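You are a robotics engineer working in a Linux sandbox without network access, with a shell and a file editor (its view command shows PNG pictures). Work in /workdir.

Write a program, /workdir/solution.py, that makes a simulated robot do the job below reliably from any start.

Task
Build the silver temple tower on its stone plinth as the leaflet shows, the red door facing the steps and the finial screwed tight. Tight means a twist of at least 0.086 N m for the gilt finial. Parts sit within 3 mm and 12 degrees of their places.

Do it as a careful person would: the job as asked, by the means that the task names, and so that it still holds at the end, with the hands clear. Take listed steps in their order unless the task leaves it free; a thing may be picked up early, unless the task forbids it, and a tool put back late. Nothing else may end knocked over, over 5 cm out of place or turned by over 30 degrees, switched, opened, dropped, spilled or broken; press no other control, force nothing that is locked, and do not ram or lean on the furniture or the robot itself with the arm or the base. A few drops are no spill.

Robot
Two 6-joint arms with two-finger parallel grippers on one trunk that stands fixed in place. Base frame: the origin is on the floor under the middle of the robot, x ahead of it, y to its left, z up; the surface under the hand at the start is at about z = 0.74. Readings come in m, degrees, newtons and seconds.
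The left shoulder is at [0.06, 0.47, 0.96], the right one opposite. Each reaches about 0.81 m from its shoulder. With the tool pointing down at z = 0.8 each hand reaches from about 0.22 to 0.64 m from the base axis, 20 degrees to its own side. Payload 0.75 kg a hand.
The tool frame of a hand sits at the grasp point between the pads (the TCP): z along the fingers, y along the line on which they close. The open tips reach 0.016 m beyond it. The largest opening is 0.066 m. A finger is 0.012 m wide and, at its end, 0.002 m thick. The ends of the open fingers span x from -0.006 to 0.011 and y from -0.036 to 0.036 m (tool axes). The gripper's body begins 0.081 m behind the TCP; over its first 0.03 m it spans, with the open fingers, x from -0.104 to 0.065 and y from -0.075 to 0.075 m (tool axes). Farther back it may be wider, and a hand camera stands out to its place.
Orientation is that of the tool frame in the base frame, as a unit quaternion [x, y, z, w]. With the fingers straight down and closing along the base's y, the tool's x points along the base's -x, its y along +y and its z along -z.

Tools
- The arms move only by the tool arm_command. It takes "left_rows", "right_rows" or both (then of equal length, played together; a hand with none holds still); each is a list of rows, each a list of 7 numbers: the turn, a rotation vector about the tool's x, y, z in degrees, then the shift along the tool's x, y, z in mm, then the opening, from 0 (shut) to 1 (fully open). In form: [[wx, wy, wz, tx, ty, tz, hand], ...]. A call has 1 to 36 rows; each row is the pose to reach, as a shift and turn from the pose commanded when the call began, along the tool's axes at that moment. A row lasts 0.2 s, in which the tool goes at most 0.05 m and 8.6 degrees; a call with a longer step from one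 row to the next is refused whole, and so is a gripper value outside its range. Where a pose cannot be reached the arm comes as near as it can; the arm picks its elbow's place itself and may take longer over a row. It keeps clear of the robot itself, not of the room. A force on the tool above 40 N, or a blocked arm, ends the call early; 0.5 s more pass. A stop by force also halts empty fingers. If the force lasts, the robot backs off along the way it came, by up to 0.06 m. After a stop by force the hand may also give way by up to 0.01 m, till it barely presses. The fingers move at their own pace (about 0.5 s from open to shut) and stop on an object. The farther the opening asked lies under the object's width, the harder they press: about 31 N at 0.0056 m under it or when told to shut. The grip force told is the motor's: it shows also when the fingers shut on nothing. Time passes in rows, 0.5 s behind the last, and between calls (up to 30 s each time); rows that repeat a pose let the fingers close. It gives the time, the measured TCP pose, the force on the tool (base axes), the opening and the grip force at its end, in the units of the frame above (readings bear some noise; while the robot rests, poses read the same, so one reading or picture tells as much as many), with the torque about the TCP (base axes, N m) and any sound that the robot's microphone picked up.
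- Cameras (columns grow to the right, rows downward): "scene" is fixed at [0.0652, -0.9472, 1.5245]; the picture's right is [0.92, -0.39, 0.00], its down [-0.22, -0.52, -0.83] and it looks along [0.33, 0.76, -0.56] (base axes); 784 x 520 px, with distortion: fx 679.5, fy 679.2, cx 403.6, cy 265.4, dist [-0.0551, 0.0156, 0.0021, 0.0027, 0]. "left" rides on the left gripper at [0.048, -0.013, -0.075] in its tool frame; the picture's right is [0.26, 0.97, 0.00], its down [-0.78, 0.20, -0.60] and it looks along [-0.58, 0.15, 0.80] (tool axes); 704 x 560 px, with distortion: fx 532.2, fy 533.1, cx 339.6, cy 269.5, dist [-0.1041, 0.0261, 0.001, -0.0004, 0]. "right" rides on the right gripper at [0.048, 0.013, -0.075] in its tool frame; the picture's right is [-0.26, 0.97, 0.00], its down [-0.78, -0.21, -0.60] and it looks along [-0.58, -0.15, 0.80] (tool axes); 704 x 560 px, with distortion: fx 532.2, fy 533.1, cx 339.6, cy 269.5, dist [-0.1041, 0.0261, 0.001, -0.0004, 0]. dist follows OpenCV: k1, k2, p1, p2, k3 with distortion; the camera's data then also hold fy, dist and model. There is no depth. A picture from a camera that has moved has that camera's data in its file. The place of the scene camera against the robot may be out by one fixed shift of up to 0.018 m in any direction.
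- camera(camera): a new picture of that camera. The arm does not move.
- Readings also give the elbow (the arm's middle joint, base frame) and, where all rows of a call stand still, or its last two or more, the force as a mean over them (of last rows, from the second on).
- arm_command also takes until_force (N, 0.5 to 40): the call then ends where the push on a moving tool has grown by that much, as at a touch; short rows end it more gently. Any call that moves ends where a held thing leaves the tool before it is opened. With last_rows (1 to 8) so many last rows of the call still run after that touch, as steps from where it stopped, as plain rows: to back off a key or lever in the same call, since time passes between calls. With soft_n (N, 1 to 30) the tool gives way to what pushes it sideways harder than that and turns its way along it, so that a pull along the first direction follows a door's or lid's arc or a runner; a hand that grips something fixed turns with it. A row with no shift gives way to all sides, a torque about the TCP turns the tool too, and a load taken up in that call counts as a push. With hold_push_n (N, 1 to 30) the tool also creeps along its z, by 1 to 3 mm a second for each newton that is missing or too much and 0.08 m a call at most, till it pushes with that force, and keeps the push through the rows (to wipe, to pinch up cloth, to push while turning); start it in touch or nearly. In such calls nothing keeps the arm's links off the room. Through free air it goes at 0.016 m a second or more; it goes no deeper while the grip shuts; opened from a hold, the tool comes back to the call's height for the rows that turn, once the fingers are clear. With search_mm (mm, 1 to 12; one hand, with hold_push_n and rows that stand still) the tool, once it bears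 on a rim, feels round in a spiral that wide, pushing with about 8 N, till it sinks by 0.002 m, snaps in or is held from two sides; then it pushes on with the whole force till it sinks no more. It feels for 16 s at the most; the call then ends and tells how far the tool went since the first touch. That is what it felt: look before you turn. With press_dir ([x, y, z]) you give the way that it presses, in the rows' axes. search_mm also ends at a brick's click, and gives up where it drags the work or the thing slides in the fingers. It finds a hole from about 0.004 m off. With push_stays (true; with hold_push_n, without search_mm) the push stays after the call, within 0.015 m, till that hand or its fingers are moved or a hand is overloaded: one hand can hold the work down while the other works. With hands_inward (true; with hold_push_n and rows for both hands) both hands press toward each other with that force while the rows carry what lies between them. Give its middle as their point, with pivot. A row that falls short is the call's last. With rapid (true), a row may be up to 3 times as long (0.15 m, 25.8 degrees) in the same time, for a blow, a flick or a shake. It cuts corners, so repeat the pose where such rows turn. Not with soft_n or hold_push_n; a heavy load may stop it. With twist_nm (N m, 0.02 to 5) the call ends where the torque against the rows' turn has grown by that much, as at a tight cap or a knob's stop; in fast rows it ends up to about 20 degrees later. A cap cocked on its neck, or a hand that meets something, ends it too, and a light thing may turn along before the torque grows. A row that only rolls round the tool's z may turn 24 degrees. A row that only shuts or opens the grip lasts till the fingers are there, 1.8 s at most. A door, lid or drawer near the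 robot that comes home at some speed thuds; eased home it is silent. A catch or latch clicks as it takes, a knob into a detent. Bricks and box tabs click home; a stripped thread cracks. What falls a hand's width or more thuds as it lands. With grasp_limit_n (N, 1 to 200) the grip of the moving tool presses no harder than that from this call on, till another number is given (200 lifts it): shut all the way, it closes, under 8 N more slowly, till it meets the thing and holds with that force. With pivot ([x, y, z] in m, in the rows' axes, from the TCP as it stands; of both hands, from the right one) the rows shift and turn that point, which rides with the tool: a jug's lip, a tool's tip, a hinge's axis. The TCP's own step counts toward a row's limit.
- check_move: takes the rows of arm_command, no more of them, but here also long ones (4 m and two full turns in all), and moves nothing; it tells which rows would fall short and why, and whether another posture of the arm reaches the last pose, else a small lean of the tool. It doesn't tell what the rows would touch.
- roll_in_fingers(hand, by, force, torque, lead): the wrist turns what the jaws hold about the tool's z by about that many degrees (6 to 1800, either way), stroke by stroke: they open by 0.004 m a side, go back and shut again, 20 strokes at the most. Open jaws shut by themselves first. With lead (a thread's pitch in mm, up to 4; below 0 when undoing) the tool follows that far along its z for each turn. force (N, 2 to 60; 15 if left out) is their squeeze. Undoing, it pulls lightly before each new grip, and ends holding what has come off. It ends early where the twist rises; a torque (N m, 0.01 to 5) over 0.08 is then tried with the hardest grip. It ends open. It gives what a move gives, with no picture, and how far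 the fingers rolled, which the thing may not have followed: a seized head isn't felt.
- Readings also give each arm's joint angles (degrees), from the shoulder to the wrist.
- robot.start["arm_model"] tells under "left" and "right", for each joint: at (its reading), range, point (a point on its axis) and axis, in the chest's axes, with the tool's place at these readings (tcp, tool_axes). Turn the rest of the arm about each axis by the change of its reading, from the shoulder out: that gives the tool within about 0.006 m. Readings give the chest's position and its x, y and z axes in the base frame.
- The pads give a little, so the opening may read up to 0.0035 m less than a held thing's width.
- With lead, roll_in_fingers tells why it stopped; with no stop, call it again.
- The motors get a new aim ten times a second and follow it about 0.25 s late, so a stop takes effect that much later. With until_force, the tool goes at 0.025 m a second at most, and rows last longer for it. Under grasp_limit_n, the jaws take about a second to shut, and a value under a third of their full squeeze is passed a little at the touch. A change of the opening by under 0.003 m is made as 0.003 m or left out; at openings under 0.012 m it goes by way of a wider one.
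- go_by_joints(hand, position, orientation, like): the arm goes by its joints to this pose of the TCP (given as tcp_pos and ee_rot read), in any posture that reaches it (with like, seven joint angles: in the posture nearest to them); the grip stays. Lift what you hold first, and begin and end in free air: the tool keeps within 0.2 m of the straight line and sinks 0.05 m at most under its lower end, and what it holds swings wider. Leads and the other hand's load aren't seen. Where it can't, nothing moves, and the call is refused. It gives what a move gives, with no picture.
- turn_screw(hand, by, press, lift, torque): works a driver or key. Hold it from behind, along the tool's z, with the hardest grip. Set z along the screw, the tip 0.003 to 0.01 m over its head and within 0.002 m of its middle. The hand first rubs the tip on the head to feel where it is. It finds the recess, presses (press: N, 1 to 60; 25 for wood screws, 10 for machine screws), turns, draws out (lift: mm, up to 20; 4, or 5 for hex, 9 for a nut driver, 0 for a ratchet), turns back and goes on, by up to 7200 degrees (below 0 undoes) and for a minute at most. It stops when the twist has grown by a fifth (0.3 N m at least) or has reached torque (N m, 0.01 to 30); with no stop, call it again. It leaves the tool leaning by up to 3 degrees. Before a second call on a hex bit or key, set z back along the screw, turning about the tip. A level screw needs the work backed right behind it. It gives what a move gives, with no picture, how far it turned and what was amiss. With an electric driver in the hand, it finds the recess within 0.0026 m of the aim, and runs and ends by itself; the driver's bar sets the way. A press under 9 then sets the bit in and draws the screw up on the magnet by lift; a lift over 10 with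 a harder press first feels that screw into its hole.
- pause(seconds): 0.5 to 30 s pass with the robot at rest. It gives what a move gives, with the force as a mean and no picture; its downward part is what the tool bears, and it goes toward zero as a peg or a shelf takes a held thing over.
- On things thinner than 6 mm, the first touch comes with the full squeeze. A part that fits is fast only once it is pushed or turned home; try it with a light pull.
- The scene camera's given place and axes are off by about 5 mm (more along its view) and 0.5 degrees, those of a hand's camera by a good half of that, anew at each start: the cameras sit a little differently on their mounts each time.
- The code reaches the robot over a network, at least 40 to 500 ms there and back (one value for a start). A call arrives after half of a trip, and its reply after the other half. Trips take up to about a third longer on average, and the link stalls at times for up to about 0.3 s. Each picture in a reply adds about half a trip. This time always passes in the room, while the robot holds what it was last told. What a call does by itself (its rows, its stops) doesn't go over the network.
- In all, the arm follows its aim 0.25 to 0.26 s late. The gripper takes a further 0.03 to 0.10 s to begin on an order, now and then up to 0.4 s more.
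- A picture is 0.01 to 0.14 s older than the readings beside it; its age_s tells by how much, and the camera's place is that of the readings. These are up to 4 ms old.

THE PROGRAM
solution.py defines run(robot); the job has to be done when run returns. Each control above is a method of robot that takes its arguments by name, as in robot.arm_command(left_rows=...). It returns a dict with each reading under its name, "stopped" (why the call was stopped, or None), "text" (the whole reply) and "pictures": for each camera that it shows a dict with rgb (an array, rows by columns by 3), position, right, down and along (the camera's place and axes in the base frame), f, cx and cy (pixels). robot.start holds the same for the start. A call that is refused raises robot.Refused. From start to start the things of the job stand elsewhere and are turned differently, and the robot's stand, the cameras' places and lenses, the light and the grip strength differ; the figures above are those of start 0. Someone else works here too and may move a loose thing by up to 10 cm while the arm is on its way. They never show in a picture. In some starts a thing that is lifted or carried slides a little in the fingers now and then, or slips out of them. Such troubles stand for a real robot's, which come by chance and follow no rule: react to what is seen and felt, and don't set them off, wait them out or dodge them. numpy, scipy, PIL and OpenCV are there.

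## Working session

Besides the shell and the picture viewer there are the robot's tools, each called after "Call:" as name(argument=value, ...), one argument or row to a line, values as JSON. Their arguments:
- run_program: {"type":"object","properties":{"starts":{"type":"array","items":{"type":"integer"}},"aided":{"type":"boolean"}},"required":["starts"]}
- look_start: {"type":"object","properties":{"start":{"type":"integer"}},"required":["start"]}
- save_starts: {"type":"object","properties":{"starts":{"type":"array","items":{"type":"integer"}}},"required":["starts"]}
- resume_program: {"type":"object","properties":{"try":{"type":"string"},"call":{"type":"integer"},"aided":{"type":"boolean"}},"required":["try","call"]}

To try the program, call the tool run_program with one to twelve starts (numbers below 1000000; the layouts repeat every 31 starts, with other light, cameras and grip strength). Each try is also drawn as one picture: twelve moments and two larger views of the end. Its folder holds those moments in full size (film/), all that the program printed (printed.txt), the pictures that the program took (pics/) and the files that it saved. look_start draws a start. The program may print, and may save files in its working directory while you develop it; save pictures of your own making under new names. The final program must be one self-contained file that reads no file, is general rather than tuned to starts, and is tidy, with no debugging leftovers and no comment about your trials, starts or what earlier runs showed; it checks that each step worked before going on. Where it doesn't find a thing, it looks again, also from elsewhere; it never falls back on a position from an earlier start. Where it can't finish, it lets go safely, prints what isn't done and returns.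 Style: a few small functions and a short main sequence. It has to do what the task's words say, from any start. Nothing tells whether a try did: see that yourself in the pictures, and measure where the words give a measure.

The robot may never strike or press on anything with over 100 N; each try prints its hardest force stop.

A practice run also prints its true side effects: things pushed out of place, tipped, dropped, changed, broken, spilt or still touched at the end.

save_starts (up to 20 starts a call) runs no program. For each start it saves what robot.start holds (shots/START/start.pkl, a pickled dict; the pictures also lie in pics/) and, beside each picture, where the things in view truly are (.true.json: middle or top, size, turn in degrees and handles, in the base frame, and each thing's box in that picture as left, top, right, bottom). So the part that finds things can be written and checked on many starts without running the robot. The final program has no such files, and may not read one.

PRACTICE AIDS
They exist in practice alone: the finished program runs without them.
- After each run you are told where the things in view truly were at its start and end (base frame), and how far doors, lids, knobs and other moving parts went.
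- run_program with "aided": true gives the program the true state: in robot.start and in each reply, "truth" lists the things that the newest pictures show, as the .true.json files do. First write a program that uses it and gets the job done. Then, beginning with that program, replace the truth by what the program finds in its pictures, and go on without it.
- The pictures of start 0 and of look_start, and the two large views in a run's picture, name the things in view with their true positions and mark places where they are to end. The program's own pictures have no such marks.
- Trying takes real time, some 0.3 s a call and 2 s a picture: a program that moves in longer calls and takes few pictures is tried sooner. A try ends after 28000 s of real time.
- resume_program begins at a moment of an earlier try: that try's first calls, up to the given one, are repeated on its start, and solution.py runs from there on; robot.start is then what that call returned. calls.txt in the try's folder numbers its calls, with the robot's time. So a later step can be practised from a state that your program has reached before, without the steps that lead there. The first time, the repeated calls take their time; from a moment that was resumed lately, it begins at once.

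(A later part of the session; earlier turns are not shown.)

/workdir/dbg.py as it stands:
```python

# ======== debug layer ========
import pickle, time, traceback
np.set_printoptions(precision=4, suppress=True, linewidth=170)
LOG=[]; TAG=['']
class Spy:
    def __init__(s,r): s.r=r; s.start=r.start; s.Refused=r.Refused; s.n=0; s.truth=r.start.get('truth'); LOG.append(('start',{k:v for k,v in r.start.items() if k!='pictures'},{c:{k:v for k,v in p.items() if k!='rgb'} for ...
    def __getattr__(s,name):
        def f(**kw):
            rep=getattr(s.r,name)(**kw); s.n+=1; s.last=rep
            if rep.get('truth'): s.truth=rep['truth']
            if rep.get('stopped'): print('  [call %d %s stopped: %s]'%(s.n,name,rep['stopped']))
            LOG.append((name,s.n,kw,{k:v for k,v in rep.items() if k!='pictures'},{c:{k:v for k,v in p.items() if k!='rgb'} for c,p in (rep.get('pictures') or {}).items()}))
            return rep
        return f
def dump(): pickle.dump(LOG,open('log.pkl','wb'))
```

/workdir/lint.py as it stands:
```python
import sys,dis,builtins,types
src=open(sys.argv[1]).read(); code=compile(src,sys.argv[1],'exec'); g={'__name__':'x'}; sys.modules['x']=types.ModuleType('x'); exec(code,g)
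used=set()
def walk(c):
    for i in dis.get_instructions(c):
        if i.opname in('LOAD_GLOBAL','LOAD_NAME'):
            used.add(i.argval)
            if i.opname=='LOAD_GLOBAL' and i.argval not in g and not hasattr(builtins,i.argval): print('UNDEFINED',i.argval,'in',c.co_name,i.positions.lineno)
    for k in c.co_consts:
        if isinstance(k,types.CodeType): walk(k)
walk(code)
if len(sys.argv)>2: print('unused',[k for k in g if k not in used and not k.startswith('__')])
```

```bash
cd /workdir; ls; wc -l src/*.py; cat build.sh
```

```text
__pycache__
an1.py
an2.py
an3.py
base.py
build.sh
cal.pkl
calpics.pkl
cam.py
col.py
dbg.py
e1.py
e2.py
e3.py
e4.py
exp.py
fing.py
lint.py
meas.py
mont.py
o1.py
o2.py
o3.py
o4.py
off.py
optsurvey.py
pics
pnp.pkl
rows.pkl
runs
shots
solution.py
src
start0
t1.py
t2.py
t3.py
t4.py
t5.py
tr.py
v
vis1.py
   14 src/a0_head.py
   19 src/a1_const.py
   74 src/b1_geom.py
   22 src/b2_hand.py
  158 src/c_arm.py
   88 src/d_calib.py
   74 src/e_shape.py
  114 src/f_bench.py
  109 src/g_survey.py
  104 src/h_moves.py
  776 total
#!/bin/bash
cd /workdir; export LC_ALL=C
if [ -z "$1" ]; then cat src/*.py > solution.py; else cat src/*.py dbg.py "$@" > solution.py; fi
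python3 lint.py solution.py && wc -l solution.py
```

```bash
cd /workdir; cat src/a0_head.py src/a1_const.py src/b1_geom.py src/b2_hand.py src/c_arm.py
```

```text
"""Builds the silver temple tower: threads each part onto the plinth's rod, then screws the finial on.

Lengths are in metres, angles in degrees, poses are 4x4 matrices in the base frame. The arms'
readings are some degrees out, so each arm is first calibrated on the holes of the parts.
"""
import itertools
from dataclasses import dataclass, field

import cv2
import numpy as np
from numpy.linalg import inv, norm
from scipy.optimize import least_squares, linear_sum_assignment
from scipy.spatial.transform import Rotation

TABLE = 0.74

# The arms: link lengths, joint senses and limits, and the joint poses for surveying and resting.
UPPER_ARM, FOREARM, HAND, CRANK = 0.30594, 0.3, 0.2, 11.31
SENSE = {"left": np.array([-1, 1, 1, -1, 1, -1]), "right": np.ones(6)}
LOWEST, HIGHEST = np.array([-60, -95, 28, -160, 16, -172]), np.array([125, 66, 160, 160, 123, 172])
REST = np.array([5, -35, 110, 0, 80, 0.0])
SURVEY = np.array([[30, 3, 81, 5, 73, 153], [66, 16, 69, -1, 69, 136], [-9, -5, 103, 53, 82, 76],
                   [53, 14, 79, 5, 113, 32], [30, 23, 64, 29, 111, 7], [60, 7, 76, -30, 102, -98],
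                   [25, 2, 86, -27, 77, -99], [51, 17, 85, -47, 63, -119], [63, -2, 97, -33, 42, -144.0]])
# How far out the readings may be: six joints, the shoulder's shift and lean, the camera's shift and turn.
DOUBT = np.r_[1, 1, 1, 3, 1.5, 3, [0.004] * 3, 0.4, 0.4, 0.002, 0.002, 0.004, [0.25] * 3]

WIDEST = 0.066
HOLE = 0.007
UP = np.array([0, 0, 1.0])
CELL = 0.002
SLACK = np.array([0.03, 0.08, 0.06, 0.12, 0.1, 0.2])
HOVER = 0.06

# ---------------------------------------------------------------- poses and kinematics

def spin(axis, degrees):
    """Turn about the axis 0, 1 or 2; an array of angles gives an array of poses."""
    angle = np.radians(degrees)
    i, j = (axis + 1) % 3, (axis + 2) % 3
    pose = np.zeros(np.shape(angle) + (4, 4)) + np.eye(4)
    pose[..., i, i] = pose[..., j, j] = np.cos(angle)
    pose[..., j, i], pose[..., i, j] = np.sin(angle), -np.sin(angle)
    return pose


def shift(x=0.0, y=0.0, z=0.0):
    pose = np.eye(4)
    pose[:3, 3] = x, y, z
    return pose


def nudge(six):
    """Pose from a shift and a rotation vector; an array of those gives an array of poses."""
    six = np.asarray(six, float)
    pose = np.zeros(six.shape[:-1] + (4, 4)) + np.eye(4)
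    pose[..., :3, 3], pose[..., :3, :3] = six[..., :3], Rotation.from_rotvec(np.radians(six[..., 3:])).as_matrix()
    return pose


def between(a, b):
    """Shift and rotation vector that lead from pose a to pose b, along a's axes."""
    step = np.linalg.inv(a) @ b
    return np.r_[step[:3, 3], Rotation.from_matrix(step[:3, :3]).as_rotvec(degrees=True)]


def carry(pose, points):
    return np.asarray(points) @ np.swapaxes(pose[..., :3, :3], -1, -2) + pose[..., None, :3, 3]


def standing(x, y, yaw, z=TABLE):
    return shift(x, y, z) @ spin(2, yaw)


def yaw_of(pose):
    return np.degrees(np.arctan2(pose[1, 0], pose[0, 0]))


def wrap(degrees, period=360):
    return (degrees + period / 2) % period - period / 2


def pointing(azimuth, tilt):
    """Tool turn with level pads; with a tilt above 0 the fingers lean toward the azimuth, camera on top."""
    return spin(2, azimuth) @ spin(0, 180) @ spin(1, tilt)


def links(side, joints):
    """Poses of the forearm's end and of the tool, relative to the shoulder."""
    q = np.moveaxis(np.asarray(joints) * SENSE[side], -1, 0)
    wrist = (spin(2, q[0]) @ spin(1, q[1] + CRANK) @ shift(z=UPPER_ARM)
             @ spin(1, q[2] - CRANK) @ shift(z=FOREARM))
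    return wrist, wrist @ spin(2, q[3]) @ spin(1, q[4]) @ spin(2, q[5]) @ shift(z=HAND)


def solve(side, tool):
    """Joint angles for a tool pose relative to the shoulder; out of reach the elbow comes out straight."""
    x, y, z = (tool @ [0, 0, -HAND, 1])[:3]
    far = np.linalg.norm([x, y, z])
    waist, line = np.degrees([np.arctan2(y, x), np.arctan2(np.hypot(x, y), z)])
    odd = UPPER_ARM ** 2 - FOREARM ** 2
    cosines = [(far ** 2 + odd) / (2 * UPPER_ARM * far), (far ** 2 - odd) / (2 * FOREARM * far)]
    up, down = np.degrees(np.arccos(np.clip(cosines, -1, 1)))
    m = (spin(2, waist) @ spin(1, line + down)).T @ tool
    wrist = np.arctan2(m[1, 2], m[0, 2]), np.arccos(np.clip(m[2, 2], -1, 1)), np.arctan2(m[2, 1], -m[2, 0])
    return np.r_[waist, line - up - CRANK, up + down + CRANK, np.degrees(wrist)] * SENSE[side]


def box_points(low, high, spacing=0.015):
    """Points on the faces of a box."""
    axes = [np.linspace(a, b, int((b - a) / spacing) + 2) for a, b in zip(low, high)]
    points = np.array(list(itertools.product(*axes)))
    return points[((points == low) | (points == high)).any(1)]


def fingers(opening):
    """Points on the two fingers, in the tool frame."""
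    back = np.linspace(0, 0.08, 13)
    return np.array([[(0.003 + x * (0.006 + 0.24 * b), side * (opening / 2 + thick * (0.003 + 0.2 * b)), 0.016 - b)
                      for b in back for x in (-1, 0, 1) for thick in (0, 1)] for side in (-1, 1)])


GRIPPER = np.vstack([box_points((-0.03, -0.075, -0.115), (0.035, 0.075, -0.081)),
                     box_points((-0.094, -0.024, -0.127), (-0.03, 0.024, -0.1)),
                     box_points((-0.104, -0.024, -0.135), (-0.1, 0.024, -0.127)),
                     box_points((0.045, -0.022, -0.092), (0.066, 0.022, -0.072)),
                     box_points((-0.035, -0.035, -0.235), (0.035, 0.035, -0.115), 0.025)])
SLEEVE = box_points((-0.035, -0.04, -0.28), (0.035, 0.04, 0), 0.03)


# ---------------------------------------------------------------- arms and cameras

class Mishap(Exception):
    """A step that did not work out and has to be tried afresh."""


def camera_pose(picture):
    pose = shift(*picture["position"])
    pose[:3, :3] = Rotation.from_matrix(np.c_[picture["right"], picture["down"], picture["along"]]).as_matrix()
    return pose


class Arm:
    """One arm, driven in joint space, with its calibration and the play of its joints."""

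    def __init__(self, robot, side):
        self.robot, self.side = robot, side
        self.shoulder = shift(*np.add(robot.start["chest position"], robot.start["arm_model"][side]["point"][1]))
        self.fault = np.zeros(len(DOUBT))
        self.play = np.array([[-0.2, -1.9, -0.6, -0.3, -0.2, -0.3], [0.2, -0.2, 0.0, 0.3, 0.3, 0.3]])
        self.grip, self.held = WIDEST, None
        self.mount = inv(self.read(robot.start)) @ camera_pose(robot.start["pictures"][side])
        self.aim = self.goal = self.joints

    def read(self, reply):
        pose = links(self.side, np.delete(reply[f"{self.side}_joint angles"], 2))[1]
        pose[:3, 3] = reply[f"{self.side}_tcp_pos"]
        self.joints = solve(self.side, inv(self.shoulder) @ pose)
        self.opening = reply[f"{self.side}_opening"]
        return pose

    def root(self):
        return self.shoulder @ nudge(np.r_[self.fault[6:11], 0])

    def tool(self, joints=None):
        """True pose of the tool at these joint readings."""
        return self.root() @ links(self.side, (self.joints if joints is None else joints) + self.fault[:6])[1]

    def camera(self, joints=None):
        return self.tool(joints) @ self.mount @ nudge(self.fault[11:])

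    def joints_for(self, pose):
        return solve(self.side, inv(self.root()) @ pose) - self.fault[:6]

    def look(self):
        return View(self, self.robot.camera(camera=self.side)["pictures"][self.side])

    def send(self, aims, **options):
        """Plays one row for each set of joint angles."""
        here = links(self.side, self.aim)[1]
        steps = [between(here, pose) for pose in links(self.side, aims)[1]]
        rows = [np.r_[step[3:], step[:3] * 1000, min(self.grip / WIDEST, 1)].tolist() for step in steps]
        reply = self.robot.arm_command(**{f"{self.side}_rows": rows}, **options)
        self.read(reply)
        self.aim = aims[-1]
        if reply["stopped"]:
            self.aim = self.goal = self.joints
            raise Mishap(reply["stopped"])
        return reply

    def anchor(self):
        """Commands the present pose outright, so that later rows count from a known one."""
        pose = self.shoulder @ links(self.side, self.joints)[1]
        self.aim = self.goal = self.joints
        self.read(self.robot.go_by_joints(
            hand=self.side, position=pose[:3, 3].tolist(), like=np.insert(self.joints, 2, 0).tolist(),
            orientation=Rotation.from_matrix(pose[:3, :3]).as_quat().tolist()))

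    def follow(self, path, stride=0.04, learn=False):
        """Runs through joint positions, leading each joint by its play, which is learnt on the way."""
        aims, here, lead, sense = [self.aim], self.joints, self.aim - self.joints, np.full(6, -1)
        for joints in path:
            moving = abs(joints - here) > SLACK
            sense = np.where(moving, joints > here, sense)
            lead = np.where(moving, self.play[sense, range(6)], lead)
            here = np.where(moving, joints, here)
            aims += list(self.rows_between(aims[-1], here + lead, stride))
        aims = np.array(aims[1:] + aims[-1:] * 3)
        self.goal = path[-1]
        for first in range(0, len(aims), 20):
            self.send(aims[first:first + 20])
        for joint in np.flatnonzero((sense >= 0) & learn):
            self.play[sense[joint], joint] += np.clip(here[joint] - self.joints[joint], -0.3, 0.3) * 0.7

    def rows_between(self, start, end, stride):
        for count in itertools.count(1):
            aims = np.linspace(start, end, count + 1)
            poses = links(self.side, aims)[1]
            steps = inv(poses[:-1]) @ poses[1:]
            turns = Rotation.from_matrix(steps[:, :3, :3]).magnitude()
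            if norm(steps[:, :3, 3], axis=1).max() < stride and np.degrees(turns.max()) < 8.3:
                return aims[1:]

    def line(self, start, end, stride=0.012):
        """Joint positions along a straight way between two poses."""
        step = between(start, end)
        count = int(max(norm(step[:3]) / stride, norm(step[3:]) / 5)) + 1
        return np.array([self.joints_for(start @ nudge(step * k / count)) for k in range(1, count + 1)])

    def glide(self, pose, stride=0.012):
        self.follow(self.line(self.tool(self.goal), pose, stride))

    def settle(self, pose, tolerance=0.0005, tries=6):
        """Corrects until the tool stands over the pose."""
        for _ in range(tries):
            error = pose[:3, 3] - self.tool()[:3, 3]
            if norm(error * [1, 1, 0.5]) < tolerance:
                break
            self.follow([self.joints_for(pose)], learn=True)

    def set_grip(self, width, **options):
        self.grip = width
        self.send(np.array([self.aim] * 3), **options)


class View:
    """A picture of a hand's camera; its pose follows the arm's calibration."""

    def __init__(self, arm, picture):
        self.arm, self.rgb, self.dist = arm, picture["rgb"], np.array(picture["dist"], float)
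        self.matrix = np.array([[picture["f"], 0, picture["cx"]], [0, picture["fy"], picture["cy"]], [0, 0, 1]])
        self.joints = solve(arm.side, inv(arm.shoulder) @ camera_pose(picture) @ inv(arm.mount))
        self.tones = cv2.GaussianBlur(np.log(self.rgb + np.float32(25)), (0, 0), 0.9)
        self.place()
        self.open = np.pad(np.ones(np.subtract(self.rgb.shape[:2], 8), np.float32), 4)
        for finger in carry(arm.tool(self.joints), fingers(arm.opening)):
            self.hide(finger)

    def hide(self, points):
        """Leaves out the part of the picture that a body with these corners covers."""
        points = carry(inv(self.pose), points)
        pixels = (points / points[:, 2:] @ self.matrix.T)[points[:, 2] > 0.02, :2]
        cv2.fillConvexPoly(self.open, cv2.convexHull(pixels.astype(np.int32)), 0)

    def place(self):
        self.pose = self.arm.camera(self.joints)
        self.eye = self.pose[:3, 3]

    def project(self, points):
        """Pixels of points in the base frame; those far outside the picture get negative ones."""
        x, y, z = np.moveaxis((points - self.eye) @ self.pose[:3, :3], -1, 0)
        behind = np.hypot(x, y) > 1.1 * z
        x, y = x / np.maximum(z, 1e-3), y / np.maximum(z, 1e-3)
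        (k1, k2, p1, p2, k3), r = self.dist, x * x + y * y
        gain = 1 + r * (k1 + r * (k2 + r * k3)) + 2 * (p1 * y + p2 * x)
        pixels = np.stack([x * gain + p2 * r, y * gain + p1 * r], -1) * self.matrix.diagonal()[:2]
        return np.where(behind[..., None], -99.0, pixels + self.matrix[:2, 2])

    def shows(self, point):
        return sample(self.open, self.project(point)) > 0.5

    def cast(self, pixels, z):
        """Points at the height z that these pixels show."""
        flat = cv2.undistortPoints(np.reshape(pixels, (-1, 1, 2)).astype(float), self.matrix, self.dist)[:, 0]
        rays = np.c_[flat, np.ones(len(flat))] @ self.pose[:3, :3].T
        return self.eye + rays * ((z - self.eye[2]) / rays[:, 2])[:, None]
```

```bash
cd /workdir; cat src/d_calib.py src/e_shape.py src/f_bench.py
```

```text
# ---------------------------------------------------------------- calibration on the parts' holes

def sample(image, pixels):
    """The image's values at an array of pixels; 0 outside it."""
    count = pixels.size // 2
    rows = np.resize(pixels.astype(np.float32), (count // 256 + 1, 256, 2))
    values = cv2.remap(image, rows, None, cv2.INTER_LINEAR).reshape((-1,) + image.shape[2:])
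    return values[:count].reshape(pixels.shape[:-1] + image.shape[2:])


def table_grid(spacing, height):
    x, y = np.mgrid[0.12:0.75:spacing, -0.52:0.55:spacing]
    return np.dstack([x, y, np.full(x.shape, TABLE + height)])


def peaks(score, size, least):
    """Indices of the local maxima above a least value, the highest first."""
    found = (score == cv2.dilate(score, np.ones((size, size)))) & (score > least)
    return np.argwhere(found)[np.argsort(-score[found])]


def find_holes(view):
    """Pixels of small dark spots that are ringed by something brighter."""
    plane = table_grid(0.001, 0.015)
    pixels = view.project(plane)
    grey = sample(view.rgb[..., :2].mean(-1, dtype=np.float32), pixels)
    middle = cv2.GaussianBlur(grey, (0, 0), 1.3)
    ring = cv2.erode(cv2.GaussianBlur(grey, (0, 0), 0.7), cv2.circle(np.zeros((15, 15), np.uint8), (7, 7), 7, 1))
    score = (ring - middle) / (ring + 10) * sample(view.open, pixels)
    around, spots = np.mgrid[-7:8, -7:8], []
    for i, j in peaks(score[7:-7, 7:-7], 9, 0.3) + 7:
        depth = ring[i, j] * 0.8 - grey[i - 7:i + 8, j - 7:j + 8]
        weight = np.clip(depth / max(ring[i, j] * 0.8 - middle[i, j] * 1.2, 1), 0, 1) * (norm(around, axis=0) < 7)
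        spots.append(plane[i, j] + np.r_[(around * weight).sum((1, 2)) / weight.sum() * 0.001, 0])
    return view.project(np.reshape(spots, (-1, 3)))


class Marks:
    """Holes seen from many poses; adjusting them together with the arms' faults calibrates the arms."""

    def __init__(self, views, arms=()):
        self.arms, self.sightings = arms, []
        self.points, self.height, self.doubt = np.zeros((0, 3)), np.zeros(0), np.zeros(0)
        for view in views:
            self.add(view)

    def add(self, view):
        """Matches the view's holes with the known ones, keeps the others as new, and adjusts everything."""
        view.place()
        pixels = find_holes(view)
        if not len(pixels):
            return
        marks = np.full(len(pixels), -1)
        if len(self.points):
            offsets = np.stack([view.cast(pixels, point[2]) - point for point in self.points], 1)[..., :2]
            trials = np.vstack([[0, 0], offsets[norm(offsets, axis=-1) < 0.05]])
            gaps = norm(offsets - trials[:, None, None], axis=-1)
            votes = np.exp(-(gaps.min(2) / 0.01) ** 2).sum(1) - (norm(trials, axis=1) / 0.04) ** 2
            gaps = gaps[votes.argmax()]
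            marks = np.where(gaps.min(1) < 0.018, gaps.argmin(1), -1)
        known = marks >= 0
        self.sightings.append((view, marks[known], pixels[known]))
        if known.any():
            self.adjust()
        marks[~known] = len(self.points) + np.arange((~known).sum())
        if not known.all():
            self.points = np.vstack([self.points, view.cast(pixels[~known], TABLE + 0.015)])
            self.height = np.r_[self.height, np.full((~known).sum(), TABLE + 0.015)]
            self.doubt = np.r_[self.doubt, np.full((~known).sum(), 0.006)]
        self.sightings[-1] = (view, marks, pixels)

    def misfit(self, values):
        faults, points = np.split(values, [len(self.arms) * len(DOUBT)])
        self.points = points.reshape(-1, 3)
        for arm, fault in zip(self.arms, faults.reshape(-1, len(DOUBT))):
            arm.fault = fault * DOUBT
        errors = []
        for view, marks, pixels in self.sightings:
            view.place()
            error = (view.project(self.points[marks]) - pixels) / 0.6
            errors.append((error / (1 + (error ** 2).sum(1, keepdims=True) / 4) ** 0.35).ravel())
        return np.concatenate(errors + [faults, (self.points[:, 2] - self.height) / self.doubt])

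    def adjust(self):
        values = np.concatenate([arm.fault / DOUBT for arm in self.arms] + [self.points.ravel()])
        self.misfit(least_squares(self.misfit, values, x_scale="jac", ftol=1e-3, max_nfev=12).x)


# ---------------------------------------------------------------- shapes and their edges in pictures

class Shape:
    """A square or round body given by (half width, height) pairs, with points along its edges."""

    def __init__(self, name, millimetres, sides=4, hole=True):
        self.name, self.profile, self.round = name, np.array(millimetres) / 1000, sides > 4
        self.half, self.height = self.profile.max(0)
        turn = np.radians(np.arange(sides + 1) * 360 / sides + 45)
        rim = np.c_[np.cos(turn), np.sin(turn)] / (1 if self.round else np.cos(np.pi / 4))
        rings = np.array([np.c_[rim * half, np.full(sides + 1, z)] for half, z in self.profile])
        walls = np.cross(rings[:-1, 1:] - rings[:-1, :-1], rings[1:, :-1] - rings[:-1, :-1])
        faces = np.concatenate([np.tile(-UP, (1, sides, 1)), walls, np.tile(UP, (1, sides, 1))])
        edges = []
        for k, s in itertools.product(range(len(rings)), range(sides)):
            edges.append((rings[k, s], rings[k, s + 1], faces[k, s], faces[k + 1, s], 0.6 * (not self.round)))
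            if k:
                edges.append((rings[k - 1, s], rings[k, s], faces[k, s - 1], faces[k, s], 0.3 * (not self.round)))
            if hole and k in (0, len(rings) - 1):
                a, b = (np.r_[rim[s + n] * HOLE / 2, self.profile[k, 1]] for n in (0, 1))
                edges.append((a, b, faces[-1 if k else 0, 0], faces[-1 if k else 0, 0], 2.0))
        spread = []
        for a, b, one, other, crease in edges:
            count = int(norm(b - a) ** 0.5 / 0.02) + 1
            spread += [np.r_[a + (b - a) * (n + 0.5) / count, (b - a) / norm(b - a), one, other, crease,
                             norm(b - a) / count * 100] for n in range(count)]
        self.points, self.along, self.one, self.other, rest = np.split(np.array(spread), [3, 6, 9, 12], axis=1)
        self.crease, self.length = rest.T

    def evidence(self, views, poses):
        """For each pose, how well the views show this shape's edges there, and how much edge was in sight."""
        total, seen = np.zeros((2, len(poses)))
        for view in views:
            rays = carry(inv(poses), [view.eye]) - self.points
            one, other = (np.einsum("pij,ij->pi", rays, normals) > 0 for normals in (self.one, self.other))
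            weight = ((one ^ other) + (one & other) * self.crease) * self.length
            shown = np.nonzero(weight)
            pixels, ahead = (view.project(carry(poses, self.points + self.along * gap)[shown]) for gap in (0, 0.0005))
            across = (ahead - pixels)[:, ::-1] * [1, -1]
            across *= 1.2 / (norm(across, axis=1, keepdims=True) + 1e-9)
            step = norm(sample(view.tones, pixels + across) - sample(view.tones, pixels - across), axis=1)
            weight = weight[shown] * sample(view.open, pixels)
            total += np.bincount(shown[0], weight * np.log((step + 0.05) / 0.17), len(poses))
            seen += np.bincount(shown[0], weight, len(poses))
        return total, seen

    def fit(self, views, pose, steps, reach=2):
        """The best pose near the given one, searched in shrinking steps, and how crisp its edges are."""
        free, best = np.flatnonzero(steps), np.zeros(np.count_nonzero(steps))
        top = shift(z=self.height)
        for scale in (1, 1, 0.5, 0.5, 0.25, 0.25, 0.12, 0.12, 0.06):
            grid = best + np.array(list(itertools.product(range(-reach, reach + 1), repeat=len(free)))) * scale
            trials = pose @ top @ nudge(grid @ np.diag(steps)[free]) @ inv(top)
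            total, seen = self.evidence(views, trials)
            choice = (total - 0.03 * (grid ** 2).sum(1)).argmax()
            best, reach = grid[choice], 1
        return trials[choice], total[choice] / (seen[choice] + 1)


def roof(name, width):
    return Shape(f"{name} roof", [(width / 2, 0), (width / 2, 7), (11, 17)])


TERRACE, SHRINE = Shape("terrace", [(29, 0), (29, 14)]), Shape("shrine room", [(17, 0), (17, 30)])
SPACER, CROWN = Shape("spacer", [(10, 0), (10, 11)]), Shape("crown block", [(11, 0), (11, 7.5), (8, 10)])
TOWER = [TERRACE, SHRINE, roof("widest", 58), SPACER, roof("wide", 51), SPACER, roof("medium", 44), SPACER,
         roof("narrow", 37), SPACER, roof("narrowest", 30), CROWN]
FINIAL = Shape("finial", [(9, 0), (9, 11), (3.5, 15.5), (6, 20), (2.5, 27), (0.5, 36)], 16, hole=False)
SLAB = Shape("plinth", [(55, 0), (55, 28)], hole=False)

ROD = Shape("rod", [(3, 160), (3, 208)], hole=False)
STUD = Shape("stud", [(2.5, 208), (2.5, 221), (1.5, 222)], 16, hole=False)


# ---------------------------------------------------------------- the bench and ways across it

@dataclass(eq=False)
class Thing:
    shape: Shape
    pose: np.ndarray
    door_known: bool = False

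    def corners(self):
        half, height = self.shape.half, self.shape.height
        return carry(self.pose, list(itertools.product((-half, half), (-half, half), (0, height))))

    def middle(self):
        return self.corners().mean(0)

    def lying(self):
        return abs(self.pose[2, 2]) < 0.7

    def opening(self):
        return min(2 * self.shape.half + 0.014, WIDEST)


class Heights:
    """How high things reach over the table, for keeping the arms clear of them."""

    def __init__(self, bench, without=None, tower=True):
        x = np.arange(500)[:, None] * CELL
        self.map = np.full((500, 1000), TABLE + 0.065, np.float32)
        around = spin(2, np.arange(0, 360, 30))[:, :3, 0] * 0.055
        self.paint(bench.field[:, None] + around, TABLE)
        self.map = np.maximum(self.map, TABLE + (x - bench.field[:, 0].max() - 0.035) * 1.4).astype(np.float32)
        self.map[x[:, 0] < 0.18] = TABLE + 0.095
        solids = [thing.corners() for thing in bench.things if thing is not without]
        if tower:
            solids += [bench.footprint(bench.plinth),
                       carry(bench.plinth, box_points((-0.03, -0.03, 0), (0.03, 0.03, bench.level()), 1)),
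                       carry(bench.plinth, box_points((-0.005, -0.005, 0), (0.005, 0.005, bench.summit()), 1))]
        for corners in sorted(solids, key=lambda points: points[:, 2].max()):
            self.paint(corners, corners[:, 2].max())
        self.grown = {}

    def cells(self, points):
        return np.clip(((points[..., :2] + [0, 1]) / CELL).round().astype(np.int32), 0, [499, 999])

    def paint(self, points, z):
        outline = cv2.convexHull(np.ascontiguousarray(self.cells(points).reshape(-1, 2)[:, ::-1]))
        cv2.fillConvexPoly(self.map, outline, float(z))

    def under(self, points, margin):
        """The greatest height within the margin around each point."""
        if margin not in self.grown:
            size = 2 * round(margin / CELL) + 1
            self.grown[margin] = cv2.dilate(self.map, cv2.getStructuringElement(cv2.MORPH_ELLIPSE, (size, size)))
        return self.grown[margin][tuple(np.moveaxis(self.cells(points), -1, 0))]

    def clear(self, arm, path, opening, roomy=False):
        """Whether the arm can take these joint positions without touching anything."""
        path = np.atleast_2d(path)
        if (path < LOWEST).any() or (path > HIGHEST).any():
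            return False
        wrist, tool = (arm.root() @ pose for pose in links(arm.side, path + arm.fault[:6]))
        body = np.concatenate([carry(tool, GRIPPER), carry(wrist, SLEEVE)], 1)
        tips = fingers(opening).reshape(-1, 3)
        tips = carry(tool, np.vstack([tips, arm.held.corners()]) if roomy and arm.held else tips)
        if (body[..., 2] < self.under(body, 0.022 if roomy else 0.012) + (0.02 if roomy else 0.006)).any():
            return False
        floor = self.under(tips, 0.02 if roomy else 0.002)
        return bool((tips[..., 2] > floor + 0.02 if roomy else (tips[..., 2] > floor + 0.003) | (floor < TABLE + 0.001)).all())

    def way(self, arm, start, end):
        """Joint positions of a clear way, by lifting the arm at both ends as far as is needed."""
        def leg(a, b, roomy):
            return self.clear(arm, np.linspace(a, b, int(abs(b - a).max() / 1.5) + 2)[1:], arm.grip, roomy)

        def exits(joints):
            lifted = [joints + [waist, -lift, bend, 0, 0, 0] for lift, bend, waist in itertools.product(
                (0, 6, 14, 25, 40), (0, 12, -12), (0, 8, -8))]
            return [via for via in lifted if self.clear(arm, via, arm.grip, True) and leg(joints, via, False)][:12]

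        pairs = itertools.product(exits(start), exits(end))
        for a, b in sorted(pairs, key=lambda pair: abs(pair[0] - start).sum() + abs(pair[1] - end).sum()):
            if leg(a, b, True):
                return [a, b, end]
        raise Mishap(f"no clear way for the {arm.side} arm")


class Bench:
    """What is known of the arms and of the job's things."""

    def __init__(self, robot):
        self.robot, self.arms = robot, [Arm(robot, side) for side in ("left", "right")]
        self.todo = TOWER + [FINIAL]
        self.things, self.plinth, self.field, self.surveyed = [], None, None, False

    def level(self):
        """Height of the tower so far."""
        return SLAB.height + sum(shape.height for shape in TOWER[:len(TOWER) + 1 - len(self.todo)])

    def summit(self):
        return STUD.height if len(self.todo) > 1 else self.level() + FINIAL.height

    @staticmethod
    def footprint(plinth):
        steps = box_points((-0.015, -0.075, 0), (0.015, 0, SLAB.height), 1)
        return np.vstack([Thing(SLAB, plinth).corners(), carry(plinth, steps)])

    def travel(self, arm, joints):
        """Moves one arm to a joint position, after sending the other one to rest."""
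        for mover in sorted(self.arms, key=lambda each: each is arm):
            goal = joints if mover is arm else REST
            if abs(goal - mover.goal).max() > 0.1:
                mover.follow(Heights(self).way(mover, mover.goal, goal) if self.surveyed else [goal], learn=True)
```

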